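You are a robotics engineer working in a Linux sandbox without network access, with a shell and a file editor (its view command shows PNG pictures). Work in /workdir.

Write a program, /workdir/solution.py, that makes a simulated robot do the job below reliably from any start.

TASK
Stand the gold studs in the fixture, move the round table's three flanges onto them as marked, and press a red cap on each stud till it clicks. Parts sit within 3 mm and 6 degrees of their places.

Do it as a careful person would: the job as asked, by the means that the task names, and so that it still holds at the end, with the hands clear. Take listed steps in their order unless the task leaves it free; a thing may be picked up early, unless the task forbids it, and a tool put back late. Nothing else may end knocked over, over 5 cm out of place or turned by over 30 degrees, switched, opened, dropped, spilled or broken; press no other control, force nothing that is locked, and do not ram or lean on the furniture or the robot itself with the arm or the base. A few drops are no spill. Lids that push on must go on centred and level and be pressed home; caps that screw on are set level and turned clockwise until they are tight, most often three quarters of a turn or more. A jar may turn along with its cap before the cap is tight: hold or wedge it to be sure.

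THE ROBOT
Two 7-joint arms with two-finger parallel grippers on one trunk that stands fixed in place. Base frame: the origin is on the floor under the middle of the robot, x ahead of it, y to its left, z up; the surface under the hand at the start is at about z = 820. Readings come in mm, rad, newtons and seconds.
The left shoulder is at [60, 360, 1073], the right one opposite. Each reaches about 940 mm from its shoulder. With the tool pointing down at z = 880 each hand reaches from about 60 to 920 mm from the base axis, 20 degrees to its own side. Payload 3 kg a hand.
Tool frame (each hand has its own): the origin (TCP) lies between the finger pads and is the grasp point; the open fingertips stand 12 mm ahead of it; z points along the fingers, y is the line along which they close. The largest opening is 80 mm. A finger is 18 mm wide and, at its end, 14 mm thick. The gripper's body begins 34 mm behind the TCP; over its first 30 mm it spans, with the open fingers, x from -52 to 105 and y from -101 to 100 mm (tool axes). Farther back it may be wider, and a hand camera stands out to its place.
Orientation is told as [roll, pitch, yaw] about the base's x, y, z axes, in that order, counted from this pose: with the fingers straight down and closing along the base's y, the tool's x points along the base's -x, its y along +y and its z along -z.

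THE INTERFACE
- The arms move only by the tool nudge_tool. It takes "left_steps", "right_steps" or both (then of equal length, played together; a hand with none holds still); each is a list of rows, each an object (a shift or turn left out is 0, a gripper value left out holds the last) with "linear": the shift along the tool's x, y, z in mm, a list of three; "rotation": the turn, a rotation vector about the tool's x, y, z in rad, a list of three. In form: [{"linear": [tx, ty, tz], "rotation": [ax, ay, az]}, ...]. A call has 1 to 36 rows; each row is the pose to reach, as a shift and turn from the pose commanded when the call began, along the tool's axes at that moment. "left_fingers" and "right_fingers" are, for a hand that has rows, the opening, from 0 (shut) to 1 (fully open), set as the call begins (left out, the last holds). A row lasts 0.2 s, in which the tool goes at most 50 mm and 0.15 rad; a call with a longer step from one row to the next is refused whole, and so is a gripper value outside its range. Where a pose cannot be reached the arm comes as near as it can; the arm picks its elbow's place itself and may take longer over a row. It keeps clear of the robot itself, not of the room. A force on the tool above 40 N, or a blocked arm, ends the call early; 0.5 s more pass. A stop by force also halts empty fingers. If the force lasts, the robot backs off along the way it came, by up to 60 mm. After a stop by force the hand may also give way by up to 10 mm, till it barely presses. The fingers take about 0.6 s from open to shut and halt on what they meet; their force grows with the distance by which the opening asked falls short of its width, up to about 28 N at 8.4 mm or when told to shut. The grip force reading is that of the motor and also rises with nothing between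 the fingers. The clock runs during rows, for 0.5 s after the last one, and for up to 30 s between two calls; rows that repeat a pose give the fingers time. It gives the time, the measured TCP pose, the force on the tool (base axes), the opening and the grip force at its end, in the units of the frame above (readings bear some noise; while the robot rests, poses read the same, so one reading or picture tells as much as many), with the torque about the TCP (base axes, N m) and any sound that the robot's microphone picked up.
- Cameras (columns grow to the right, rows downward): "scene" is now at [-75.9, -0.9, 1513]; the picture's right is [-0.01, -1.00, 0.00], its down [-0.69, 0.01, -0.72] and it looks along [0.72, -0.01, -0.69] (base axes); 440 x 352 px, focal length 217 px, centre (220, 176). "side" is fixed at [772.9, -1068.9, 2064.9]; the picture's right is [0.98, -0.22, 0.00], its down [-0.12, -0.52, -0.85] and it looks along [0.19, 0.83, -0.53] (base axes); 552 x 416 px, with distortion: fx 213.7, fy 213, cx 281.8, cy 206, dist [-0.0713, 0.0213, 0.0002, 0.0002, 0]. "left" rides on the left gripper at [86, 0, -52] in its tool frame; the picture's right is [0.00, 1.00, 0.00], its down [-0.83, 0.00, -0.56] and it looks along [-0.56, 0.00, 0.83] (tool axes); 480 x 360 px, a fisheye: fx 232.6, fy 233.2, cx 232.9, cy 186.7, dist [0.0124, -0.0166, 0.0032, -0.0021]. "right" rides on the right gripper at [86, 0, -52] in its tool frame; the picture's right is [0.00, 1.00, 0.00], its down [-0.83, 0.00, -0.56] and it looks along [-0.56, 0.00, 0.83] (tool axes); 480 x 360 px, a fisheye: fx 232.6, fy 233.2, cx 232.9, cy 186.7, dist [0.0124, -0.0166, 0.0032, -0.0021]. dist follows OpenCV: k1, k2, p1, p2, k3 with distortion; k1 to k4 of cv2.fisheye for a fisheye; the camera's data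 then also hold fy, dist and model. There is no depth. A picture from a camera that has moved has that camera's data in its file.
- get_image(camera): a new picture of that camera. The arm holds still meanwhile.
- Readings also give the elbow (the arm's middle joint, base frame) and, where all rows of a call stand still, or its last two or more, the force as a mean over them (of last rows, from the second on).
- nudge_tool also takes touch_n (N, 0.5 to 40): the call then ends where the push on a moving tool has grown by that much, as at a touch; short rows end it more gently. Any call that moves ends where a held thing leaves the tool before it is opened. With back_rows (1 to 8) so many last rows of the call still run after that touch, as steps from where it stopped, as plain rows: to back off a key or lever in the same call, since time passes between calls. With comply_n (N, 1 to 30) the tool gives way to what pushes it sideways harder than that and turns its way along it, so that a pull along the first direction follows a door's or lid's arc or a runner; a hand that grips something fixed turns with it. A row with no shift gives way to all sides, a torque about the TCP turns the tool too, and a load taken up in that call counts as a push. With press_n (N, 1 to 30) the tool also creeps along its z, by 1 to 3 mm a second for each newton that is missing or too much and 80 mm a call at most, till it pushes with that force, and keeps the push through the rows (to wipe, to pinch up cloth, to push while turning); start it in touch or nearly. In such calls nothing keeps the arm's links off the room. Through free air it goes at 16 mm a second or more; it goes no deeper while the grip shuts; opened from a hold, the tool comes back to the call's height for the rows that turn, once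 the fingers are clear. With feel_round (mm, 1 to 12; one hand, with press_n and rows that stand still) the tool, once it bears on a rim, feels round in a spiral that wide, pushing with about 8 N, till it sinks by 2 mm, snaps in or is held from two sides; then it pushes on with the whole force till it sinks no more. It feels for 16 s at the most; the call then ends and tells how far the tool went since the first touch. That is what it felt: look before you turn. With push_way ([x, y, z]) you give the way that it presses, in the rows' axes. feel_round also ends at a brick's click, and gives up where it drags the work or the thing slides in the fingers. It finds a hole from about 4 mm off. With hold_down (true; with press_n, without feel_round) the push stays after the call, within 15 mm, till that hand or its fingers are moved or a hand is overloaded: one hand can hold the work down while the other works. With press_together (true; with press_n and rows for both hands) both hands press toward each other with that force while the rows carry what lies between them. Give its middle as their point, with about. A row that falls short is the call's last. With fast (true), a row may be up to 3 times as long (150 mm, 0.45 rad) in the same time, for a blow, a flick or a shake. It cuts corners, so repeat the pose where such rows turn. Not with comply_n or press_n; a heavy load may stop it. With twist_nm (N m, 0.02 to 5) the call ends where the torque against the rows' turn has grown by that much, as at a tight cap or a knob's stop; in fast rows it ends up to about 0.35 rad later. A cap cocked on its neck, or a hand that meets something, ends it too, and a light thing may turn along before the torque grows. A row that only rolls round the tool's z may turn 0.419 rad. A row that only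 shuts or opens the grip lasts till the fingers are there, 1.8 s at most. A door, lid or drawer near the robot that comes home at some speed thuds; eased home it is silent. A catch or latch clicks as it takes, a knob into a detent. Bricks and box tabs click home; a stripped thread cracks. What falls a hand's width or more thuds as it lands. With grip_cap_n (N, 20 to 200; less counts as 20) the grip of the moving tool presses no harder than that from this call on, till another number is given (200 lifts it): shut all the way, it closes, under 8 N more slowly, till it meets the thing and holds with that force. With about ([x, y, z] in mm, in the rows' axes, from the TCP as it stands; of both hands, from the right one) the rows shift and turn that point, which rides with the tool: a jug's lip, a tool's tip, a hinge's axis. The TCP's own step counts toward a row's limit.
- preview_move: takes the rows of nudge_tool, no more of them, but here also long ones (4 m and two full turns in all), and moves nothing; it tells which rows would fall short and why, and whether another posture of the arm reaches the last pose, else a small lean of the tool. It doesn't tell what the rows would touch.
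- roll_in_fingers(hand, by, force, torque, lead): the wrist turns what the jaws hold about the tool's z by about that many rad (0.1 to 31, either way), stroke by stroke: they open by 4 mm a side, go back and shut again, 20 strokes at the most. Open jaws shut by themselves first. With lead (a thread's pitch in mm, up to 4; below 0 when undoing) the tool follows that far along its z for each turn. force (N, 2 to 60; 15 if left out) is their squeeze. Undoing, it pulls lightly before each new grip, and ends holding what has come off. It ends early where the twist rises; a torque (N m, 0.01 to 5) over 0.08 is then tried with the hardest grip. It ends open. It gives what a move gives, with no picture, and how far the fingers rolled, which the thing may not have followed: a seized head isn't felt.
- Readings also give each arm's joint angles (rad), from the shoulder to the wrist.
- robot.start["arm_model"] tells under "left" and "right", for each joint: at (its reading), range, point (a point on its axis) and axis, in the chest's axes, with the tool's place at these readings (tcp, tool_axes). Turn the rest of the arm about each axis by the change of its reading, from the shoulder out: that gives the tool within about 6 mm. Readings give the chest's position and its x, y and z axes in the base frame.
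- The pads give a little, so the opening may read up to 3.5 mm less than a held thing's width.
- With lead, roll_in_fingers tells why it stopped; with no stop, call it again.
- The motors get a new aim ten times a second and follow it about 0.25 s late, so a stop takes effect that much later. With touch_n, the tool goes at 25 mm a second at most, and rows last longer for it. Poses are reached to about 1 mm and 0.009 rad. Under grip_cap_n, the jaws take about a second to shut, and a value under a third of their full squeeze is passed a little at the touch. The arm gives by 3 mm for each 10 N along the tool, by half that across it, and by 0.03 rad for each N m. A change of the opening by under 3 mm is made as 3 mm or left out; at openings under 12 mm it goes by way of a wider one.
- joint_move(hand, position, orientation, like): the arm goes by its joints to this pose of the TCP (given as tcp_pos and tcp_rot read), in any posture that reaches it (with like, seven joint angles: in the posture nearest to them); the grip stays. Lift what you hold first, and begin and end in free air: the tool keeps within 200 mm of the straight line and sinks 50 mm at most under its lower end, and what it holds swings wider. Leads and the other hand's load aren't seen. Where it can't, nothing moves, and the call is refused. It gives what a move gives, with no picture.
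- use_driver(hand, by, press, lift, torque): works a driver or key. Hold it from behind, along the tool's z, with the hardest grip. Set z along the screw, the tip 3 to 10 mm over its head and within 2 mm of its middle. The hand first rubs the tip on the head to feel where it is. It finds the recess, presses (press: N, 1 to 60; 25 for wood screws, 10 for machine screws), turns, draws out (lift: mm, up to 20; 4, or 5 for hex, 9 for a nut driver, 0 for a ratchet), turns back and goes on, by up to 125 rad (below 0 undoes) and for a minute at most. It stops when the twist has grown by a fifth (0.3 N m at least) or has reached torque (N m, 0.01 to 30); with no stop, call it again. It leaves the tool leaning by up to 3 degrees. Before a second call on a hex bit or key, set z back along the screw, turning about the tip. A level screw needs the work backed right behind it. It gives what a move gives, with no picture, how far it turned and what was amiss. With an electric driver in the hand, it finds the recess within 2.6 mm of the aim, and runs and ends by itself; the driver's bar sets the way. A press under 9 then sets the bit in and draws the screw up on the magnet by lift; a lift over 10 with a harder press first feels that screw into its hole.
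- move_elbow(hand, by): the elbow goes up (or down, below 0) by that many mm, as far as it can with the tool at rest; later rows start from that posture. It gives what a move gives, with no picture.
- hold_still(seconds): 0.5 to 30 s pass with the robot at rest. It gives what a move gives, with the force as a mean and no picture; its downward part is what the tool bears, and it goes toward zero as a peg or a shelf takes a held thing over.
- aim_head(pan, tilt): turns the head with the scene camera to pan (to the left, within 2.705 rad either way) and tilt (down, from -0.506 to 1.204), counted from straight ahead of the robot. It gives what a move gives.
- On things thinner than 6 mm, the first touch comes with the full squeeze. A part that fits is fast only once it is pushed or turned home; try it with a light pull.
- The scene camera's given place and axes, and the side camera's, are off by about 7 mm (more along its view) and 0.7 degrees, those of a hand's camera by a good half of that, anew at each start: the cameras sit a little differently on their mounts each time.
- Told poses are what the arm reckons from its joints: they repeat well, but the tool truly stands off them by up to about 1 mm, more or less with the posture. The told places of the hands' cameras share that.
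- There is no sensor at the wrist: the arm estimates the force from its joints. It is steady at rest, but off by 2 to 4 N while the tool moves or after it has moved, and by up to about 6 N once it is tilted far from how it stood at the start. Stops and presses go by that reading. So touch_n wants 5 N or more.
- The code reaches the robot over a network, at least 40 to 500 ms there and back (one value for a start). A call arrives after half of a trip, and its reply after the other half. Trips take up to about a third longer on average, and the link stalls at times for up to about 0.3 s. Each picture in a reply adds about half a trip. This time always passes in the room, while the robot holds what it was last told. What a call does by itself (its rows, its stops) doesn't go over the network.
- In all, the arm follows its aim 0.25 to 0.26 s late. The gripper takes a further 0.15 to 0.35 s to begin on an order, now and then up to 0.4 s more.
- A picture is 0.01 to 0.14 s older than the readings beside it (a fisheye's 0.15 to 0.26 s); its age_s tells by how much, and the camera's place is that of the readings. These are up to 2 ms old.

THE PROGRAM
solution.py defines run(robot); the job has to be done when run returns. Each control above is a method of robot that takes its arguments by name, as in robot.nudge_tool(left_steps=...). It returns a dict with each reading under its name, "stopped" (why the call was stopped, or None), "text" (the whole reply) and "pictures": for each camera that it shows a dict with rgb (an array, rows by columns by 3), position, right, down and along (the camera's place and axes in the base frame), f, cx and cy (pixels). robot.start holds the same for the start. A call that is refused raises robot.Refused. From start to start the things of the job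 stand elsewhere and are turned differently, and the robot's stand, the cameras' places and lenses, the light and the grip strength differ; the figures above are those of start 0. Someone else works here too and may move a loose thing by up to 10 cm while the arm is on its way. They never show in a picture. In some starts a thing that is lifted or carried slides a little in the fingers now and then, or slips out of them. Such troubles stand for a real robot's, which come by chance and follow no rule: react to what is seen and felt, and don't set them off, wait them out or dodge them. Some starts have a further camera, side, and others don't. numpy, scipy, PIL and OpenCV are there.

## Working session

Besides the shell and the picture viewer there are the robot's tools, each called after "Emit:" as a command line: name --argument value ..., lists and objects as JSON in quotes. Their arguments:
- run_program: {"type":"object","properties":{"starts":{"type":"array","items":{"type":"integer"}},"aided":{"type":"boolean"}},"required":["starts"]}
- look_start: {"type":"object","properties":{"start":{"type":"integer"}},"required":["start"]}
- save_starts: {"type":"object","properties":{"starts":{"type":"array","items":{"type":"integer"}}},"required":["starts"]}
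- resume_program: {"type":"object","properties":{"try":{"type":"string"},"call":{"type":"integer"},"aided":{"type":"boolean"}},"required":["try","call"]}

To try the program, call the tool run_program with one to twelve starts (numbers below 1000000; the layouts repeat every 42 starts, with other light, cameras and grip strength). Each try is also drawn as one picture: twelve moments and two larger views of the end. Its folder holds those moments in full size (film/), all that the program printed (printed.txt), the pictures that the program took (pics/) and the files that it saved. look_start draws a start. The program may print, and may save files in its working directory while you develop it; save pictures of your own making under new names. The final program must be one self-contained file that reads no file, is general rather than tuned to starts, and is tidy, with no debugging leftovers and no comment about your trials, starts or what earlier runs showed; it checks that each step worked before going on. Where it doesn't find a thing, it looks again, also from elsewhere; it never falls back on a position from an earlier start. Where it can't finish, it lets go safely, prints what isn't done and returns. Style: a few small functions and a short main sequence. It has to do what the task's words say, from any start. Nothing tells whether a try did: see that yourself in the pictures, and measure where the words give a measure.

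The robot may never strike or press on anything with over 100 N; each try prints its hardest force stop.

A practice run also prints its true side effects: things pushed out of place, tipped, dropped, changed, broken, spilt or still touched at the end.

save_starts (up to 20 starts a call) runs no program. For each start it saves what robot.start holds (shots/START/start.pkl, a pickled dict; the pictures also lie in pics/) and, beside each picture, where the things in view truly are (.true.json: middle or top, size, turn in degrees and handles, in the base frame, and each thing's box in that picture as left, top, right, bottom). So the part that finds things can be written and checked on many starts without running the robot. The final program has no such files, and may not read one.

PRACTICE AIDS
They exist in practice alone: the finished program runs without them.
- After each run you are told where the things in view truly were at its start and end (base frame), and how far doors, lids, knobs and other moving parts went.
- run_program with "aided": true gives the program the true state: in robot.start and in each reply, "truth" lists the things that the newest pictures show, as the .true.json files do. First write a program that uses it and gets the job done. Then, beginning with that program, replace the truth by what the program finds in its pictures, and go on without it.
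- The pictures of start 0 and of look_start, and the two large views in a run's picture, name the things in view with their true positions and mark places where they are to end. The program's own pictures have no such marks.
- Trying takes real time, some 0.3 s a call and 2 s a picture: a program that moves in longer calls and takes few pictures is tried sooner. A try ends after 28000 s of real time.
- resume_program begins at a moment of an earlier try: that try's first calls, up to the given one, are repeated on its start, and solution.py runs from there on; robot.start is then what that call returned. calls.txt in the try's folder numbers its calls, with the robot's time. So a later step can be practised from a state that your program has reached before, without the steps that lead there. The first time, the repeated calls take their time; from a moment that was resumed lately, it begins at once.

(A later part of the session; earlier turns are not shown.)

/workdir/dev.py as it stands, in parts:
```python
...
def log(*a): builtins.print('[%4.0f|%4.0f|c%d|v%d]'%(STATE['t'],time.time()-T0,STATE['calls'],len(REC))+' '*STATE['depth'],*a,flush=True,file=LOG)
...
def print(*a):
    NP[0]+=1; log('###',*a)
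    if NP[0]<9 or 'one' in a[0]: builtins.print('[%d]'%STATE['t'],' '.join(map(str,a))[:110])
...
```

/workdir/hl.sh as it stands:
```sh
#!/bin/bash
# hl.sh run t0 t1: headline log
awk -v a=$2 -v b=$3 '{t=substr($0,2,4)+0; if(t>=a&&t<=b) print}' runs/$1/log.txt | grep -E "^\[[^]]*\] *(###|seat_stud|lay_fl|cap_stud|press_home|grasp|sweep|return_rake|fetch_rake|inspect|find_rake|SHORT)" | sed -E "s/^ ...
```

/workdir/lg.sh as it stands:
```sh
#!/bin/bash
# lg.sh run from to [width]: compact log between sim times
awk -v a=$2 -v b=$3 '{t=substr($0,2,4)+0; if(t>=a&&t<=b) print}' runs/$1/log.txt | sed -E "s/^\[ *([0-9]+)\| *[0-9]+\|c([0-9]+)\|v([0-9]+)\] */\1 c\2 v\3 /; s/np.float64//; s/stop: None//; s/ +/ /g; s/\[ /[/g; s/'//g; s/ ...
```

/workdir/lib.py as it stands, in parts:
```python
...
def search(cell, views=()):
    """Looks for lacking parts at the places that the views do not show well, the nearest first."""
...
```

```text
truly, at the start (base frame, mm): gold stud middle [718.0, 70.0, 838.0], turned -99.0 degrees; gold stud middle [687.0, -154.0, 838.0], turned -25.0 degrees; gold stud middle [589.0, -99.0, 838.0], turned 59.0 degrees; gold stud middle [590.0, -23.0, 838.0], turned 22.0 degrees; gold stud middle [638.0, -433.0, 838.0], turned -180.0 degrees; gold stud middle [684.0, -365.0, 838.0], turned 87.0 degrees; brass flange middle [796.0, 77.0, 894.0], turned -5.0 degrees; copper flange middle [891.0, 283.0, 893.0], turned -46.0 degrees; blue flange middle [743.0, 210.0, 894.0], turned 47.0 degrees; red thread cap middle [730.0, -409.0, 827.0], turned 113.0 degrees; red thread cap middle [625.0, -100.0, 827.0], turned 174.0 degrees; red thread cap middle [593.0, -141.0, 827.0], turned 90.0 degrees; red thread cap middle [720.0, 31.0, 827.0], turned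 -110.0 degrees; red thread cap middle [736.0, -311.0, 827.0], turned -148.0 degrees; red thread cap middle [585.0, -381.0, 827.0], turned -6.0 degrees; round table index button middle [681.0, -109.0, 865.0], slid to -0.0 (shut 0.0, open 4.0)
truly, at the end (base frame, mm): gold stud middle [625.0, 29.0, 851.0], turned -107.0 degrees; gold stud middle [626.0, 245.0, 851.0], turned 149.0 degrees; gold stud middle [626.0, 278.0, 851.0], turned 57.0 degrees; brass flange middle [625.0, 325.0, 839.0], turned -90.0 degrees; copper flange middle [626.0, 200.0, 839.0], turned -89.0 degrees; blue flange middle [625.0, 75.0, 839.0], turned -90.0 degrees; red thread cap middle [626.0, 278.0, 860.0], turned 44.0 degrees; red thread cap middle [625.0, 121.0, 860.0], turned 138.0 degrees; red thread cap middle [625.0, 154.0, 860.0], turned -15.0 degrees; red thread cap middle [625.0, 29.0, 860.0], turned -13.0 degrees; red thread cap middle [626.0, 245.0, 860.0], turned 103.0 degrees; red thread cap middle [625.0, 371.0, 860.0], turned -74.0 degrees; zinc-plated flange middle [719.0, 544.0, 839.0], turned -176.0 degrees; blackened flange middle [719.0, 544.0, 833.0], turned 94.0 degrees; green tray middle [719.0, 544.0, 840.0], turned -86.0 degrees
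truly, parts that move: round table index button slides from 0 (shut) to 4 (open) mm: -0 at the start, -0 to -0 on the way, -0 at the end; round table power switch turns from 0 (shut) to 90 (open) degrees: 0 at the start, 0 to 0 on the way, 0 at the end; small round table turns from 0 (shut) to 360 (open) degrees: -0 at the start, -0 to -0 on the way, -0 at the end; scale power button slides from 0 (shut) to 4 (open) mm: -0 at the start, -0 to -0 on the way, -0 at the end; upper bench drawer slides from 0 (shut) to 360 (open) mm: 0 at the start, 0 to 0 on the way, 0 at the end; lower bench drawer slides from 0 (shut) to 360 (open) mm: 0 at the start, 0 to 0 on the way, 0 at the end; gauge plunger slides from 0 (shut) to 70 (open) mm: 0 at the start, 0 to 0 on the way, 0 at the end; scale pan slides from 0 (shut) to 8 (open) mm: -0 at the start, -0 to -0 on the way, -0 at the end
[330] Setback: the right hand did not get there (out of reach)
[485] Setback: a stud has slipped out
[1039] Setback: a copper has slipped out
[1092] Setback: a copper has slipped out
[1144] Setback: a copper has slipped out
[1194] Setback: a copper has slipped out
[1522] Done.

start 220: the program ran to its end; ended at 1429 s after 938 calls; force stops 2, the hardest at 40 N; side effects: none; picture: runs/036_start220/film.png
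truly, at the start (base frame, mm): gold stud middle [710.0, -224.0, 838.0], turned 130.0 degrees; gold stud middle [567.0, 133.0, 827.0], turned -83.0 degrees; gold stud middle [678.0, 118.0, 827.0], turned -100.0 degrees; gold stud middle [640.0, -313.0, 838.0], turned 168.0 degrees; gold stud middle [628.0, -258.0, 838.0], turned 67.0 degrees; gold stud middle [776.0, 4.0, 838.0], turned -177.0 degrees; brass flange middle [901.0, 160.0, 894.0], turned 178.0 degrees; copper flange middle [869.0, 391.0, 894.0], turned -144.0 degrees; blue flange middle [737.0, 275.0, 891.0], turned -90.0 degrees; red thread cap middle [594.0, 186.0, 831.0], turned -174.0 degrees; red thread cap middle [645.0, -66.0, 835.0], turned 22.0 degrees; red thread cap middle [781.0, 96.0, 827.0], turned 41.0 degrees; red thread cap middle [704.0, 139.0, 827.0], turned -36.0 degrees; red thread cap middle [584.0, 79.0, 827.0], turned -152.0 degrees; red thread cap middle [584.0, -28.0, 827.0], turned 95.0 degrees; round table power switch middle [681.0, 52.0, 872.0], turned to 0.0 degrees (shut 0.0, open 90.0)
truly, at the end (base frame, mm): gold stud middle [626.0, 346.0, 851.0], turned 71.0 degrees; gold stud middle [625.0, 254.0, 851.0], turned -42.0 degrees; gold stud middle [625.0, 129.0, 851.0], turned -96.0 degrees; gold stud middle [625.0, 379.0, 851.0], turned 38.0 degrees; gold stud middle [625.0, 221.0, 851.0], turned -128.0 degrees; brass flange middle [624.0, 426.0, 839.0], turned -90.0 degrees; copper flange middle [624.0, 300.0, 839.0], turned -90.0 degrees; blue flange middle [624.0, 176.0, 839.0], turned -90.0 degrees; red thread cap middle [625.0, 254.0, 860.0], turned -171.0 degrees; red thread cap middle [625.0, 379.0, 860.0], turned 162.0 degrees; red thread cap middle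 [625.0, 129.0, 860.0], turned 19.0 degrees; red thread cap middle [625.0, 221.0, 860.0], turned -14.0 degrees; red thread cap middle [626.0, 346.0, 860.0], turned -78.0 degrees; zinc-plated flange middle [638.0, 639.0, 839.0], turned 173.0 degrees; blackened flange middle [638.0, 639.0, 833.0], turned 83.0 degrees; green tray middle [638.0, 639.0, 840.0], turned -97.0 degrees
truly, parts that move: round table power switch turns from 0 (shut) to 90 (open) degrees: 0 at the start, 0 to 0 on the way, 0 at the end; round table index button slides from 0 (shut) to 4 (open) mm: -0 at the start, -0 to -0 on the way, -0 at the end; small round table turns from 0 (shut) to 360 (open) degrees: 0 at the start, 0 to 0 on the way, 0 at the end; upper bench drawer slides from 0 (shut) to 360 (open) mm: 0 at the start, 0 to 0 on the way, 0 at the end; scale pan slides from 0 (shut) to 8 (open) mm: -0 at the start, -0 to -0 on the way, -0 at the end; scale power button slides from 0 (shut) to 4 (open) mm: -0 at the start, -0 to -0 on the way, -0 at the end
[313] Setback: a cap is not where it was
[1043] Setback: a brass has slipped out
[1428] Done.

start 237: the program ran to its end; ended at 1571 s after 1029 calls; force stops 1, the hardest at 40 N; side effects: none; picture: runs/036_start237/film.png
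truly, at the start (base frame, mm): gold stud middle [668.0, 116.0, 838.0], turned -71.0 degrees; gold stud middle [652.0, -379.0, 838.0], turned 10.0 degrees; gold stud middle [694.0, -315.0, 838.0], turned -114.0 degrees; gold stud middle [637.0, -207.0, 838.0], turned 150.0 degrees; gold stud middle [533.0, -120.0, 838.0], turned -96.0 degrees; gold stud middle [679.0, 3.0, 841.0], turned 77.0 degrees; brass flange middle [856.0, 82.0, 891.0], turned 33.0 degrees; copper flange middle [804.0, 258.0, 894.0], turned -166.0 degrees; blue flange middle [667.0, 180.0, 894.0], turned -86.0 degrees; red thread cap middle [563.0, -214.0, 835.0], turned -48.0 degrees; red thread cap middle [598.0, -363.0, 827.0], turned -11.0 degrees; red thread cap middle [724.0, -99.0, 827.0], turned -127.0 degrees; red thread cap middle [530.0, -8.0, 827.0], turned -134.0 degrees; red thread cap middle [555.0, -414.0, 827.0], turned -133.0 degrees; red thread cap middle [563.0, -60.0, 827.0], turned 164.0 degrees; round table index button middle [631.0, -109.0, 865.0], slid to -0.0 (shut 0.0, open 4.0)
truly, at the end (base frame, mm): gold stud middle [575.0, 153.0, 851.0], turned -11.0 degrees; gold stud middle [575.0, 278.0, 851.0], turned -68.0 degrees; gold stud middle [575.0, 245.0, 851.0], turned 85.0 degrees; brass flange middle [575.0, 324.0, 839.0], turned 91.0 degrees; copper flange middle [575.0, 199.0, 839.0], turned 90.0 degrees; blue flange middle [575.0, 74.0, 839.0], turned -90.0 degrees; red thread cap middle [575.0, 245.0, 860.0], turned -48.0 degrees; red thread cap middle [575.0, 278.0, 860.0], turned 105.0 degrees; red thread cap middle [575.0, 28.0, 860.0], turned -135.0 degrees; red thread cap middle [575.0, 120.0, 860.0], turned 104.0 degrees; red thread cap middle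 [575.0, 153.0, 860.0], turned 14.0 degrees; zinc-plated flange middle [611.0, 526.0, 839.0], turned 179.0 degrees; blackened flange middle [611.0, 526.0, 833.0], turned 89.0 degrees; green tray middle [611.0, 526.0, 840.0], turned -91.0 degrees; hole gauge middle [740.0, -510.0, 835.0], turned -90.0 degrees; studded test flange middle [720.0, -650.0, 837.0], turned -87.0 degrees
truly, parts that move: round table index button slides from 0 (shut) to 4 (open) mm: -0 at the start, -0 to -0 on the way, -0 at the end; small round table turns from 0 (shut) to 360 (open) degrees: -0 at the start, -0 to -0 on the way, 0 at the end; round table power switch turns from 0 (shut) to 90 (open) degrees: 0 at the start, 0 to 0 on the way, 0 at the end; upper bench drawer slides from 0 (shut) to 360 (open) mm: 0 at the start, 0 to 0 on the way, 0 at the end; scale power button slides from 0 (shut) to 4 (open) mm: -0 at the start, -0 to -0 on the way, -0 at the end; gauge plunger slides from 0 (shut) to 70 (open) mm: 0 at the start, 0 to 0 on the way, 0 at the end; scale tare button slides from 0 (shut) to 4 (open) mm: -0 at the start, -0 to -0 on the way, -0 at the end; first press button slides from 0 (shut) to 4 (open) mm: -0 at the start, -0 to -0 on the way, -0 at the end
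[285] Setback: a cap is not where it was
[1142] Setback: a brass has slipped out
[1208] Setback: a brass has slipped out
[1571] Done.

start 245: the program ran to its end; ended at 1563 s after 988 calls; force stops 2, the hardest at 40 N; side effects: none; picture: runs/036_start245/film.png
truly, at the start (base frame, mm): gold stud middle [536.0, -190.0, 838.0], turned -157.0 degrees; gold stud middle [600.0, -265.0, 838.0], turned -133.0 degrees; gold stud middle [497.0, 36.0, 838.0], turned -31.0 degrees; gold stud middle [603.0, -4.0, 838.0], turned -93.0 degrees; gold stud middle [588.0, -102.0, 838.0], turned 23.0 degrees; gold stud middle [487.0, -223.0, 838.0], turned 33.0 degrees; brass flange middle [798.0, 234.0, 894.0], turned 137.0 degrees; copper flange middle [776.0, 419.0, 894.0], turned 171.0 degrees; blue flange middle [624.0, 300.0, 894.0], turned -40.0 degrees; red thread cap middle [491.0, -125.0, 835.0], turned -118.0 degrees; red thread cap middle [509.0, 0.0, 831.0], turned 145.0 degrees; red thread cap middle [614.0, -220.0, 827.0], turned -42.0 degrees; red thread cap middle [647.0, 211.0, 827.0], turned 127.0 degrees; red thread cap middle [503.0, 85.0, 827.0], turned 61.0 degrees; red thread cap middle [521.0, -266.0, 827.0], turned 64.0 degrees; gauge plunger middle [853.0, -265.0, 1027.0], slid to 0.0 (shut 0.0, open 70.0)
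truly, at the end (base frame, mm): gold stud middle [525.0, 179.0, 851.0], turned 176.0 degrees; gold stud middle [525.0, 304.0, 851.0], turned -124.0 degrees; gold stud middle [525.0, 428.0, 851.0], turned -34.0 degrees; gold stud middle [526.0, 396.0, 851.0], turned -20.0 degrees; brass flange middle [525.0, 475.0, 839.0], turned -90.0 degrees; copper flange middle [525.0, 351.0, 839.0], turned 90.0 degrees; blue flange middle [525.0, 226.0, 839.0], turned 90.0 degrees; red thread cap middle [526.0, 396.0, 860.0], turned -178.0 degrees; red thread cap middle [525.0, 304.0, 860.0], turned -147.0 degrees; red thread cap middle [525.0, 428.0, 860.0], turned -102.0 degrees; red thread cap middle [525.0, 179.0, 860.0], turned 33.0 degrees; red thread cap middle [525.0, 271.0, 860.0], turned 31.0 degrees; bare studded flange middle [585.0, -615.0, 837.0], turned -100.0 degrees; zinc-plated flange middle [584.0, 666.0, 839.0], turned 168.0 degrees; blackened flange middle [584.0, 666.0, 833.0], turned 78.0 degrees; green tray middle [584.0, 666.0, 840.0], turned -102.0 degrees
truly, parts that move: gauge plunger slides from 0 (shut) to 70 (open) mm: 0 at the start, 0 to 0 on the way, 0 at the end; round table power switch turns from 0 (shut) to 90 (open) degrees: 0 at the start, 0 to 0 on the way, 0 at the end; small round table turns from 0 (shut) to 360 (open) degrees: -0 at the start, -0 to -0 on the way, -0 at the end; round table index button slides from 0 (shut) to 4 (open) mm: -0 at the start, -0 to -0 on the way, -0 at the end; upper bench drawer slides from 0 (shut) to 360 (open) mm: 0 at the start, 0 to 0 on the way, 0 at the end; first press button slides from 0 (shut) to 4 (open) mm: -0 at the start, -0 to -0 on the way, -0 at the end; scale pan slides from 0 (shut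) to 8 (open) mm: -0 at the start, -0 to -0 on the way, -0 at the end; scale power button slides from 0 (shut) to 4 (open) mm: -0 at the start, -0 to -0 on the way, -0 at the end
[348] Setback: a cap has slipped out
[406] Setback: a stud has slipped out
[546] Setback: a rake has slipped out
[658] Setback: a cap has slipped out
[715] Setback: a cap has slipped out
[898] Setback: a stud has slipped out
[1112] Setback: the fingers missed a blue
[1563] Done.

start 246: the program ran to its end; ended at 1573 s after 1055 calls; force stops 0; side effects: none; picture: runs/036_start246/film.png
truly, at the start (base frame, mm): gold stud middle [550.0, -144.0, 838.0], turned -154.0 degrees; gold stud middle [632.0, -313.0, 838.0], turned -70.0 degrees; gold stud middle [702.0, -360.0, 838.0], turned -68.0 degrees; gold stud middle [548.0, -408.0, 838.0], turned -82.0 degrees; gold stud middle [618.0, -434.0, 838.0], turned 42.0 degrees; brass flange middle [877.0, 12.0, 893.0], turned -60.0 degrees; copper flange middle [837.0, 238.0, 894.0], turned -37.0 degrees; blue flange middle [717.0, 61.0, 893.0], turned 70.0 degrees; red thread cap middle [675.0, 73.0, 827.0], turned -162.0 degrees; red thread cap middle [643.0, -11.0, 827.0], turned -128.0 degrees; red thread cap middle [601.0, -355.0, 834.0], turned -177.0 degrees; red thread cap middle [527.0, -201.0, 827.0], turned 136.0 degrees; red thread cap middle [724.0, -204.0, 827.0], turned 83.0 degrees; red thread cap middle [611.0, -205.0, 833.0], turned 74.0 degrees; round table index button middle [631.0, -159.0, 865.0], slid to -0.0 (shut 0.0, open 4.0); round table power switch middle [631.0, -98.0, 872.0], turned to 0.0 degrees (shut 0.0, open 90.0)
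truly, at the end (base frame, mm): gold stud middle [576.0, -21.0, 851.0], turned 44.0 degrees; gold stud middle [576.0, 196.0, 851.0], turned -71.0 degrees; gold stud middle [576.0, 229.0, 851.0], turned 42.0 degrees; brass flange middle [575.0, 275.0, 839.0], turned 91.0 degrees; copper flange middle [575.0, 150.0, 839.0], turned -90.0 degrees; blue flange middle [575.0, 26.0, 839.0], turned 90.0 degrees; red thread cap middle [576.0, -21.0, 860.0], turned 164.0 degrees; red thread cap middle [575.0, 71.0, 860.0], turned 42.0 degrees; red thread cap middle [576.0, 229.0, 860.0], turned 105.0 degrees; red thread cap middle [575.0, 104.0, 860.0], turned 166.0 degrees; red thread cap middle [576.0, 196.0, 860.0], turned -16.0 degrees; zinc-plated flange middle [662.0, 483.0, 839.0], turned 168.0 degrees; blackened flange middle [662.0, 483.0, 833.0], turned 78.0 degrees; green tray middle [662.0, 483.0, 840.0], turned -102.0 degrees; hole gauge middle [740.0, -560.0, 835.0], turned -90.0 degrees; stud middle [741.0, -428.0, 827.0], turned -25.0 degrees
truly, parts that move: round table index button slides from 0 (shut) to 4 (open) mm: -0 at the start, -0 to -0 on the way, -0 at the end; round table power switch turns from 0 (shut) to 90 (open) degrees: 0 at the start, 0 to 0 on the way, 0 at the end; small round table turns from 0 (shut) to 360 (open) degrees: 0 at the start, 0 to 0 on the way, -0 at the end; scale power button slides from 0 (shut) to 4 (open) mm: -0 at the start, -0 to -0 on the way, -0 at the end; gauge plunger slides from 0 (shut) to 70 (open) mm: 0 at the start, 0 to 0 on the way, 0 at the end; scale pan slides from 0 (shut) to 8 (open) mm: -0 at the start, -0 to -0 on the way, -0 at the end; upper bench drawer slides from 0 (shut) to 360 (open) mm: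 0 at the start, 0 to 0 on the way, 0 at the end; first press button slides from 0 (shut) to 4 (open) mm: -0 at the start, -0 to -0 on the way, -0 at the end
[525] Setback: the fingers missed a stud
[749] Setback: a cap is not where it was
[1071] Setback: a brass is not where it was
[1124] Setback: a brass has slipped out
[1573] Done.
```

```bash
cd /workdir; grep -H -B1 "passed its limit" runs/036_*/log.txt | grep -v "###" | sed -E 's/runs.036_start//; s/.log.txt//; s/ +/ /g; s/np.float64//' | cut -c1-135; cat > t_fs.py <<'E'
import glob,re,sys,numpy as np
from collections import defaultdict
num=lambda s:np.array([float(x) for x in re.findall(r'-?\d+\.?\d*',s)])
for f in sorted(glob.glob(f'runs/{sys.argv[1]}_start*/log.txt')):
    L=open(f).read().split('\n'); out=[]
    for i,l in enumerate(L):
        m=re.search(r'grasp +(left|right) (brass|copper|blue)\[(.*?)\] \[(.*?)\] ([\d.]+)',l)
        if not m: continue
        p,g=num(m[3]),num(m[4]); res=''; z=None
        for l2 in L[i+1:i+16]:
            if 'grasp' in l2: break
            mm=re.search(r"touch_n': 7\} @ \[(.*?)\] F \[(.*?)\]",l2)
            if mm and z is None: z=num(mm[1])[2]; F=num(mm[2])[2]
            mm=re.search(r"\{\} @ \[(.*?)\].*left the tool",l2)
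            if mm: res='@%d,%d'%tuple(num(mm[1])[:2])
            if '###' in l2: res=' '+('MISS' if 'missed' in l2 else 'SLIP' if 'slipped' in l2 else '?')+res; break
            if 'confirm' in l2 or 'press_home' in l2: break
        td=12.5*np.cos(np.radians(g[4]))+9*abs(np.sin(np.radians(g[4])))
        if p[2]>880 or res: out.append('%s p%d %.1f F%d%s'%(m[2][:2],g[4],z-td-(888 if p[2]>880 else 820),F,res))
    print(f[14:17],'; '.join(out))
E
python t_fs.py 036
```

```text
170-[1521|1932|c929|v132] nudge l {'touch_n': 7} @ [-96.6 -33.3 904.2] F [-2.8 1.4 1.3] w 31.6 stop: None 
170:[1522|1933|c930|v132] nudge l {'left_fingers': 0.0} @ [-96.5 -33.6 904.6] F [-1.9 -0.5 -1.1] w 25.8 stop: stopped in row 1 (left ha
--
187-[1237|1618|c741|v102] nudge l {'touch_n': 7} @ [ 45.9 62.3 900.3] F [-1.6 -0.3 4.7] w 31.5 stop: None 
187:[1238|1619|c742|v102] nudge l {'left_fingers': 0.0} @ [ 45.8 62.6 901.3] F [1.3 1. 3.5] w 16.9 stop: stopped in row 1 (left hand): 
--
187-[1478|1842|c919|v139] grasp left copper[-429. 336.4 823. 150.4 0. ] [322.9 637.6 831.6 -28.4 0. 0. ] 17.0 
187:[1482|1844|c920|v139] nudge l {'touch_n': 7} @ [-442.8 312.6 832.5] F [1. 1.1 1.5] w 31.7 stop: stopped in row 13 (left hand): the 
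--
191-[1325|1636|c726|v101] grasp left copper[ 2.8 131.1 891.5 -1.2 0. ] [ 911.8 432.7 902.4 -167.8 38. 0. ] 17.0 
191:[1329|1638|c727|v101] nudge l {'touch_n': 7} @ [ -3.2 157.7 902.5] F [-1.3 -2.4 -1.9] w 31.9 stop: stopped in row 13 (left hand): t
--
210-[1248|1646|c790|v112] nudge l {'touch_n': 7} @ [-401.5 334.5 832.2] F [-0.3 -0.7 0.9] w 32.0 stop: None 
210:[1249|1647|c791|v112] nudge l {'left_fingers': 0.0} @ [-401.6 334.7 832.7] F [-0.5 0.3 -2. ] w 28.9 stop: stopped in row 1 (left ha
--
211-[1105|1447|c683|v97] grasp left brass[-338.6 -280.8 823. 119.8 0. ] [403. -69.4 831.6 -59.5 0. 0. ] 17.0 
211:[1109|1450|c684|v97] nudge l {'touch_n': 7} @ [-361.8 -295. 832.3] F [-2.2 1.2 0.7] w 31.5 stop: stopped in row 13 (left hand): the
--
220-[ 993|1354|c640|v92] grasp left blue[-383.5 26.9 823. 90.8 0. ] [454.3 301.7 831.6 -87.9 0. 0. ] 17.0 
220:[ 997|1357|c641|v92] nudge l {'touch_n': 7} @ [-411. 26.7 832.7] F [ 0.9 0.7 -0.8] w 31.5 stop: stopped in row 13 (left hand): the 
--
220-[1181|1583|c771|v110] grasp left copper[-386.9 29.5 823. 143.1 0. ] [461.8 282.9 831.6 -36.9 0. 0. ] 17.0 
220:[1185|1586|c772|v110] nudge l {'touch_n': 7} @ [-403.1 7.4 832.8] F [ 1.4 0.6 -0.9] w 30.9 stop: stopped in row 13 (left hand): the
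--
237-[ 271| 586|c164|v28] nudge r {'touch_n': 7} @ [-251.9 -388.4 844.3] F [ 1.5 -0.5 0.6] w 29.1 stop: stopped in row 12 (right hand): 
237:[ 273| 587|c165|v28] nudge r {'right_fingers': 0.0} @ [-252.5 -387.4 845.1] F [ 0.5 -0.3 -0.7] w 12.7 stop: stopped in row 1 (right
--
245-[1109|1457|c697|v101] nudge l {'touch_n': 7} @ [-440.8 312.9 832.1] F [-0.3 1.8 0.1] w 31.4 stop: stopped in row 13 (left hand): th
245:[1110|1458|c698|v101] nudge l {'left_fingers': 0.0} @ [-441.2 312.5 832.3] F [-1.2 1. -1.9] w 29.4 stop: stopped in row 1 (left han
--
245-[1230|1600|c781|v114] grasp left brass[-430.2 336.6 823. 129.1 0. ] [356.8 678.8 831.6 129.6 0. 0. ] 17.0 
245:[1234|1604|c782|v114] nudge l {'touch_n': 7} @ [-409.3 354.3 832.5] F [-0.9 0.7 0.3] w 31.7 stop: stopped in row 13 (left hand): th
170 co p22 2.1 F1; br p53 -0.9 F-3; bl p0 3.7 F1 MISS; bl p0 1.5 F-2
175 
186 br p45 -0.3 F2 SLIP; bl p0 -0.3 F2; co p45 3.1 F0
187 bl p22 2.2 F2; br p-6 -0.1 F5; co p0 -0.2 F4 ?; co p-6 3.2 F4
191 bl p6 1.8 F0; co p38 -0.8 F-1 SLIP@3,99; co p38 -0.9 F-1; br p30 -0.5 F-1
210 bl p0 0.0 F0; br p0 0.1 F1; co p-6 1.0 F-1; co p0 -0.1 F1 ?; co p0 -0.3 F0 MISS
211 co p-6 0.1 F2; bl p0 3.0 F2; br p0 1.9 F1
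215 bl p0 1.9 F0; br p-12 0.3 F0; co p-24 1.0 F3 SLIP@12,85; co p-24 1.1 F2 SLIP@10,91; co p-24 0.8 F1 SLIP@13,86; co p-24 -0.2 F2 SLIP@55,132; co p-24 1.0 F1
220 bl p0 0.7 F1; br p38 2.7 F0 SLIP@-345,129; co p17 0.6 F0
237 bl p0 0.4 F0; br p45 -1.0 F0 SLIP@25,-70; br p30 -0.7 F0 SLIP@-352,-210; co p0 2.3 F0
245 bl p0 0.5 F0; bl p0 -0.4 F0 MISS; br p-6 3.4 F3; co p0 -0.1 F0
246 br p45 -0.2 F-1 SLIP@68,-85; br p45 0.3 F-1; bl p0 0.3 F1; co p-6 0.5 F0
```

```bash
cd /workdir; ./lg.sh 036_start175 640 1100 330 | grep -E "sweep|find_again|###|nudge . .touch_n: 9|grasp" | cut -c1-210; ./hl.sh 036_start175 1300 1500 200
```

```text
643 c423 v63 sweep right [-284.6 -40.3 862.5 184. 45. 0. ] [-189.6 -40.3 862.5 184. 45. 0. ] [-189.6 -40.3 855.5 184. 45. 0. ] [-175.8 -119.1 855.5 184. 45. 0. ] rise 0.0 grip [13.3 22.2 43. -28.8 -45.1 0. ]
644 c424 v63 nudge r {touch_n: 9} @ [-285.5 -40.3 862.6] F [-1.9 2.6 -0.6] w 8.8 
649 c425 v63 nudge r {touch_n: 9} @ [-190.6 -39.5 862.8] F [-1.5 2.3 -1.1] w 8.8 
650 c426 v63 nudge r {touch_n: 9} @ [-190.3 -40.5 855.7] F [-2.5 2.6 -1.5] w 8.8 
654 c427 v63 nudge r {touch_n: 9} @ [-176.2 -118.4 855.7] F [-0.8 1.7 -2.2] w 8.8 
671 c438 v64 find_again stud[-94.3 -99.3 838.5 0. 0. ] [717.1 214.3 834.5 334. 0. 0. ] [731. 135.5 834.5 334. 0. 0. ] 
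711 c470 v71 grasp left rake[-344.4 -280.4 823. 86.7 0. ] [523.7 40.3 844. -48.5 0. 0. ] 10.0 
720 c475 v71 ### Setback: a rake has slipped out
749 c499 v76 grasp left rake[-309.2 -208. 823. 141. 0. ] [592. 37.8 844. -128.3 0. 0. ] 10.0 
772 c515 v78 grasp left rake[-340.7 -256.3 823. 87.8 0. ] [523. -27.6 844. -46.5 0. 0. ] 10.0 
781 c520 v78 sweep left [-285.7 -110.7 862.5 -120. 0. 0. ] [-190.7 -110.8 862.5 -120. 0. 0. ] [-190.7 -110.8 855.5 -120. 0. 0. ] [-174.3 -155.9 855.5 -120. 0. 0. ] rise 0.0 grip [32. 33.1 21.1 134.3 -0.1 0. ]
783 c521 v78 nudge l {touch_n: 9} @ [-285.6 -111.4 862.7] F [3.9 -0.6 0.5] w 9.1 
787 c522 v78 nudge l {touch_n: 9} @ [-190.7 -110.3 862. ] F [0.3 0. -1. ] w 9.1 
788 c523 v78 nudge l {touch_n: 9} @ [-190.6 -111.6 855.8] F [2.2 0.9 0.2] w 9.1 
791 c524 v78 nudge l {touch_n: 9} @ [-174.2 -155.5 854.5] F [1.9 1.3 -0.1] w 8.8 
811 c536 v79 find_again stud[-88.4 -105.4 838.5 0. 0. ] [719.2 175.9 834.5 375. 0. 0. ] [735.6 130.8 834.5 375. 0. 0. ] 
849 c558 v84 grasp left rake[-343.8 -285. 823. 142.7 0. ] [558.3 -38.2 844. -6.6 18. 0. ] 10.0 
863 c564 v84 sweep left [-260.1 -137.2 862.5 -149. 18. 0. ] [-170.8 -104.8 862.5 -149. 18. 0. ] [-170.8 -104.8 855.5 -149. 18. 0. ] [-142.8 -153.3 855.5 -149. 18. 0. ] rise 0.0 grip [30.8 23.6 32.1 149.5 -18. 0
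865 c565 v84 nudge l {touch_n: 9} @ [-259.6 -137.3 862.8] F [2.2 -0.7 -1.9] w 8.8 
869 c566 v84 nudge l {touch_n: 9} @ [-171.2 -105.3 861.6] F [1.7 0.6 0.2] w 8.8 
870 c567 v84 nudge l {touch_n: 9} @ [-170.8 -104.7 856.5] F [0.8 0.9 1.7] w 8.8 
873 c568 v84 nudge l {touch_n: 9} @ [-143. -153.2 854.7] F [1.5 1. -2.2] w 8.8 
890 c579 v85 find_again stud[-70.3 -124.3 838.5 0. 0. ] [740.6 170.8 834.5 361. 0. 0. ] [768.6 122.3 834.5 361. 0. 0. ] 
955 c606 v90 grasp left rake[-339.8 -284.5 823. -5.9 0. ] [571.5 -14.6 844. 37.8 18. 0. ] 10.0 
969 c612 v90 sweep left [-256.6 -153.5 862.5 -124. 18. 0. ] [-142.6 -153.5 862.5 -124. 18. 0. ] [-126.6 -153.5 855.5 -124. 18. 0. ] [-116.3 -165.8 855.5 -124. 18. 0. ] rise 0.0 grip [25.4 31.9 29.7 -43.3 -18. 0
971 c613 v90 nudge l {touch_n: 9} @ [-256.1 -153.3 862.6] F [1.9 0.3 -0.5] w 9.0 
976 c614 v90 nudge l {touch_n: 9} @ [-142.7 -152.9 862.3] F [1.9 1.8 0.5] w 9.0 
977 c615 v90 nudge l {touch_n: 9} @ [-126.6 -154. 856.3] F [1.9 0.2 -0.3] w 9.0 
978 c616 v90 nudge l {touch_n: 9} @ [-116.1 -166. 855. ] F [0.7 0.8 -2.8] w 9.0 
994 c627 v91 find_again stud[-37.3 -166.2 838.5 0. 0. ] [784. 130.1 834.5 371. 0. 0. ] [794.2 117.8 834.5 371. 0. 0. ] 
1053 c653 v97 grasp left rake[-340.9 -278.1 823. -161.6 0. ] [480.9 -17.9 844. -116.9 18. 0. ] 10.0 
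1063 c658 v97 sweep left [-249.4 -156.9 862.5 -126. 18. 0. ] [-135.4 -157. 862.5 -126. 18. 0. ] [-119.4 -157. 855.5 -126. 18. 0. ] [-107.1 -167.3 855.5 -126. 18. 0. ] rise 0.0 grip [24.8 31.9 30.4 -44.7 -18.1 0
1065 c659 v97 nudge l {touch_n: 9} @ [-249.3 -157.3 862.2] F [0.6 1.3 -0.6] w 9.1 
1070 c660 v97 nudge l {touch_n: 9} @ [-136.1 -156.6 862.1] F [-1.7 -0.6 -0.3] w 9.0 
1071 c661 v97 nudge l {touch_n: 9} @ [-119.2 -157.3 856.6] F [0.3 -0.6 -1.5] w 9.0 
1073 c662 v97 nudge l {touch_n: 9} @ [-106.7 -166.8 855.4] F [0.4 0.1 -1.1] w 9.0 
1089 c673 v98 find_again stud[-30.5 -172.8 838.5 0. 0. ] [791.5 125. 834.5 369. 0. 0. ] [803.8 114.7 834.5 369. 0. 0. ] 
1098 c681 v100 ### Setback: a stud is out of reach
1329 c741 v112 ### Setback: a stud is out of reach
1367 c751 v114 ### Setback: a stud is out of reach
1405 c761 v116 ### Setback: a stud is out of reach
1405 c761 v116 return_rake 
1446 c769 v117 grasp right rake[-339 -279 823 -163 0 ] [481 -17 844 121 18 0 ] 10 
1459 c775 v117 SHORT right at [603 -400 885 6 18 0 ] goal [692 -619 884 6 18 0 ] rows 19 from [520 -185 884 6 18 0 ] joints [-0, 0, 0, 1, -0, 1, -0] time_s: 1458
1473 c781 v117 ### Not done: 1 brass flange not in place, 1 copper flange not in place, 1 blue flange not in place, 6 stud not in place, 6 cap not in place, the spare flange is not back in its place
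```

```bash
cd /workdir && ls && wc -l src/*.py && cat src/h_grip.py
```

```text
all_truth.json
ba.py
base.py
build.py
cam.py
centres.json
dev.py
ed.py
gs.sh
hl.sh
lg.sh
lib.py
mont.py
mount0.pkl
mounts.pkl
off.py
ol.py
orth.py
orth2.py
pics
runs
shots
sim0.py
solution.py
src
src_032
src_034
src_035
st.py
start0
t1.py
t_ba.py
t_cal.py
t_cap.py
t_cfg.py
t_chaos.py
t_det.py
t_drop.py
t_fine.py
t_fl.py
t_flg.py
t_fs.py
t_gather.py
t_gr.py
t_grasp.py
t_hist.py
t_lab.py
t_map.py
t_map2.py
t_map3.py
t_probe.py
t_pt.py
t_put.py
t_rev.py
t_rk.py
t_rk2.py
t_rt.py
t_sheet.py
t_show.py
t_sl.py
t_spot.py
t_st.py
t_stats.py
t_survey.py
t_x.py
up.py
v
wire.py
  169 src/a_geom.py
  133 src/b_arm.py
  128 src/c_view.py
  120 src/d_station.py
  223 src/e_parts.py
  100 src/f_cell.py
  193 src/g_look.py
  181 src/h_grip.py
   82 src/i_put.py
  254 src/j_rake.py
  236 src/k_job.py
 1819 total


# ---------------------------------------------------------------- gripping

PITCHES = (0, 6, -6, 12, -12, 17, 22, -24, -33, 30, 38, 45, 53)
TIPPING_PITCH = -30
RAKE_HOLDS = combinations(np.arange(-180, 180, 15), (0, 18, 35, 45, 53))      # the hand's turn and pitch


def tip_drop(pitch):
    """How far the fingers' lowest corner is below the TCP."""
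    return 12.5 * np.cos(np.radians(pitch)) + 9 * abs(np.sin(np.radians(pitch)))


def grips(anchor, width, span, yaws, pitches, depths, slides=(0,), cost=0):
    """Ways to pinch a line through the anchor: rows of pose, width and cost.

    The line reaches span[0] along the yaw and span[1] up, both ways. The fingers end at a depth below the anchor, and
    the anchor is a slide ahead of the TCP. Grips that get little of the line between the pads cost more."""
    yaw, pitch, depth, slide = combinations(yaws, pitches, depths, slides)
    poses = pose_at(anchor - heading(yaw) * slide[:, None] + UP * (tip_drop(pitch) - depth)[:, None], yaw, pitch)
    line = (span[0] * heading(yaw) + span[1] * UP)[:, None] * np.linspace(-1, 1, 25)[:, None]
    x, _, z = np.moveaxis((anchor + line - poses[:, None, :3]) @ tool_axes(poses), -1, 0)
    held = np.minimum(np.mean((abs(x) < 8.5) & (z > -7) & (z < 11), 1) * 2 * max(span), 16)
    costs = cost + 0.3 * abs(pitch) + 2 * (16 - held) + 0.5 * abs(slide) + abs(depth - depths[0])
    return np.c_[poses, np.full(len(yaw), width), costs][held > 5]


def top_grips(part):
    """Grips straight from above on a standing stud or cap."""
    return grips(part.centre, DIAMETER[part.kind], (0, 12), np.arange(0, 360 * part.standing, 15), [0], [3.5])


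def tipping_grips(part):
    """Grips from which the wrist can tip a lying part onto its foot, or lay down a cap that is upside down."""
    yaws, slide = ([part.pose[3]], 6 if part.kind == "cap" else 9) if part.lying else (np.arange(0, 360, 30), 2)
    return grips(part.centre, DIAMETER[part.kind], (12, 0), yaws, [TIPPING_PITCH], [5.7], [slide], cost=-70)


def wall_grips(part, angles=(90, 270), sides=(-90,), pitches=(0,)):
    """Grips on a flange with one finger in its middle hole, at angles from its long axis; it tapers toward its ends."""
    rows = []
    for angle in angles:
        taper = np.radians(max(abs(angle % 180 - 90) - 29, 0))
        width = np.round(min((35.5 + 9 * np.sin(taper)) / np.cos(taper), 59) - 18.8)
        anchor, = placed((18.8 + width / 2) * heading([-angle + 180]) - 3 * UP, part.pose)
        yaws, cost = bearing(anchor - part.centre) - np.array(sides), 0.4 * abs(angle % 180 - 90) + 70 * taper
        rows.append(grips(anchor, width, (9, 0), yaws, pitches, (6, 5.3, 4.7) + (9, 12) * int(part.leaning), cost=cost))
        rows.append(grips(anchor, width, (9, 0), yaws, pitches, [3.5], cost=cost + 40))
    return np.vstack(rows)


def rake_hands(rakes, turns, pitches):
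    """Poses of a hand that holds the rake by its rear stud; with no turn, the fingers point along the rake."""
    return pose_at(placed(np.array([[46, 0, -21]]), rakes)[..., 0, :], rakes[..., 3] + 180 + turns, pitches)


def rake_grips(rake, turns, pitches, costs=0):
    """Grips on either stud of the rake."""
    ends = rake.pose, pose_at(rake.centre, rake.pose[3] + 180, *-rake.pose[4:])
    hands = np.vstack([rake_hands(end, turns, pitches) for end in ends])
    return np.c_[hands, np.full(len(hands), 10), costs + np.tile(0.2 * pitches + 10 * (abs(turns) < 25), 2)]


def any_grips(part):
    """All grips by which a part can be carried; a slanting one turns a lying part as the fingers shut."""
    if part.kind == "rake":
        return rake_grips(part, *RAKE_HOLDS)
    if part.flat:
        return wall_grips(part, np.r_[0, 41:140:7, 180, 221:320:7], (90, -90), PITCHES)
    rows = [] if part.standing else [tipping_grips(part)]
    if not part.lying:
        return np.vstack(rows + [grips(part.centre, DIAMETER[part.kind], (0, 12), np.arange(0, 360, 10), PITCHES,
                                       (3.5, -3, -9, 10), (0, 4, -4, 8, -8))])
    for slant in np.arange(-82.5, 91, 7.5):
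        across = 2 * abs((part.points() - part.centre) @ heading(part.pose[3] + slant + 90)).max()
        rows.append(grips(part.centre, np.ceil(across / 2) * 2 if slant else DIAMETER[part.kind], (11 - abs(slant) / 22, 0),
                          part.pose[3] + slant + np.r_[0, 180], PITCHES, (5.7, 4.3, 3), np.arange(-9, 10, 3),
                          cost=min(abs(slant), 110 - abs(slant))))
    shallow = grips(part.centre + 4 * UP, rows[-1][0, -2], (5, 0), part.pose[3] + np.r_[90, 270], PITCHES, (3.5, 2), cost=60)
    return np.vstack(rows + [shallow])


def way_in(cell, goal, opening, prisms, load=np.zeros((0, 3)), load_prisms=()):
    """A path from high up, by a point close by, to the goal, that is free for the hand and for the load; or None."""
    back, least, hand = heading(goal[3]) * np.sign(goal[4]), min(room(load, goal, load_prisms), 0.5) - 0.3, hand_skin(opening)
    for slope in np.radians([90, 78, 62, 45, 28] if goal[4] else [90]):
        near = shifted(goal, 42 * (UP * np.sin(slope) + back * np.cos(slope)))
        poses = trace([goal, near, shifted(near, 60 * UP)], 4)
        if (clear(hand, poses, prisms, 0.9).all() and clear(load, poses, load_prisms, least).all()
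                and clear(hand, poses[poses[:, 2] > near[2] - 1], cell.obstacles()).all()):
            return [shifted(near, 45 * UP), near, goal]
    return None


def approaches(cell, part, rows, arms, margin):
    """The grips that keep the margin to all sides, the best first: arm, path, opening and the width to expect."""
    others = cell.obstacles(part)
    prisms = widened(others if part.kind in FLANGES else cell.obstacles(), margin - 0.9)
    poses, (widths, costs) = np.tile(rows[:, :-2], (2, 1)), np.tile(rows[:, -2:], (2, 1)).T
    snug = np.arange(len(poses)) >= len(rows)
    openings, costs = widths + np.where(snug, max(3 + 2 * margin, 3.5), 15), costs + 12 * snug + 30 * cell.repeats(poses)
    free = np.zeros(len(poses), bool)
    for width, opening in set(zip(widths, openings)):
        some = np.flatnonzero((widths == width) & (openings == opening))
        some = some[clear(hand_skin(opening), poses[some], prisms, 0.9)]
        free[some] = clear(hand_skin(width)[:2 * len(FINGER)], poses[some], widened(others, min(margin, 0)), 0.9)
    best = np.flatnonzero(free)[np.argsort(costs[free])[:4000]]
    tight = ~clear(hand_skin(20), poses[best], widened(others[1:], margin + 3), 0.9)
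    for arm, pose, k in cell.ranked(arms, poses[best], costs[best] + 20 * tight)[:300]:
        load, opening = (part.points() - pose[:3]) @ tool_axes(pose), openings[best[k]]
        path = way_in(cell, pose, opening, prisms, load, widened(others, min(margin - 2.4, 0)))
        if path:
            yield arm, path, opening, widths[best[k]]


def plain_grips(part):
    return wall_grips(part) if part.flat else top_grips(part)


def at_hand(cell, part):
    """Whether the left hand can take the part from above, well away from the fixture and the round table."""
    x, y, z = cell.station.local(part.centre)
    return ((x < -310 or y < -320) and z < 860 and not part.leaning
            and any(approaches(cell, part, plain_grips(part), [cell.left], 3)))


def confirm(cell, part, view):
    """Fits a part to a close view of it, unless it is hidden there or leans; raises Trouble if it is not in its place."""
    if part.support([view])[0] > 0.4 and not part.leaning:
        part.fit([view])
        if not part.shows_in([view]):
            cell.parts.remove(part)
            raise Trouble(f"a {part.kind} is not where it was")
        part.orient(view)


def close_in(cell, part, plans):
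    """Goes near the part by the best of the plans (arm, path, opening, ...) and looks at it; plans anew if it is off.

    Gives the plan and a last small correction for it, or None if there is no plan."""
    for lenience in (1, 1.3, 1.8, 2.4):
        plan = cell.begin(plans())
        if not plan:
            return None
        (arm, (_, near, goal, *_), opening, *_), planned, cell.focus = plan, part.pose, part.centre
        if opening != arm.opening:
            arm.fingers(opening)
        arm.move(near)
        confirm(cell, part, look(cell, arm))
        turn = part.pose[3] - planned[3]
        shift = part.centre + spin(turn) @ (goal - planned)[:3] - goal[:3]
        if max(norm(shift) / 2.2, abs(turn) / (1.5 if part is cell.rake else 8)) < lenience and part.pose[4] == planned[4]:
            return *plan, shift
    raise Trouble(f"a {part.kind} was not made out")


def pick(cell, part, choices, arms, margin=2.4):
    """Picks the part up by the best of the grips that `choices` gives; the arm that has it, or None if none can."""
    plan = close_in(cell, part, lambda: approaches(cell, part, choices(part), arms, margin))
    if plan:
        arm, path, _, width, shift = plan
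        sink = 2.2 * (part.kind in FLANGES)       # a flange is thin, so the fingers go down to what it lies on
        grasp(cell, arm, part, shifted(path[-1], shift - sink * UP), width)
    return plan and arm


def grasp(cell, arm, part, goal, width):
    cell.tried.append(goal)
    with arm.visit(goal, step=3.5):
        if norm(arm.pose[:3] - goal[:3]) > 3.8:
            raise Trouble(f"the hand met something on its way to a {part.kind}")
        opening = arm.opening
        arm.fingers(0)
        if not DIAMETER.get(part.kind, min(width, 17)) - 4 < arm.width < width + 2.5:
            arm.fingers(opening)
            raise Trouble(f"the fingers missed a {part.kind}")
        if not part.flat and arm.width < DIAMETER[part.kind] + 2:
            part.pose[3] += wrap(2 * (goal[3] - part.pose[3])) / 2 if part.lying else goal[3] - part.pose[3]
        cell.parts.remove(part)
        arm.take(part)
```

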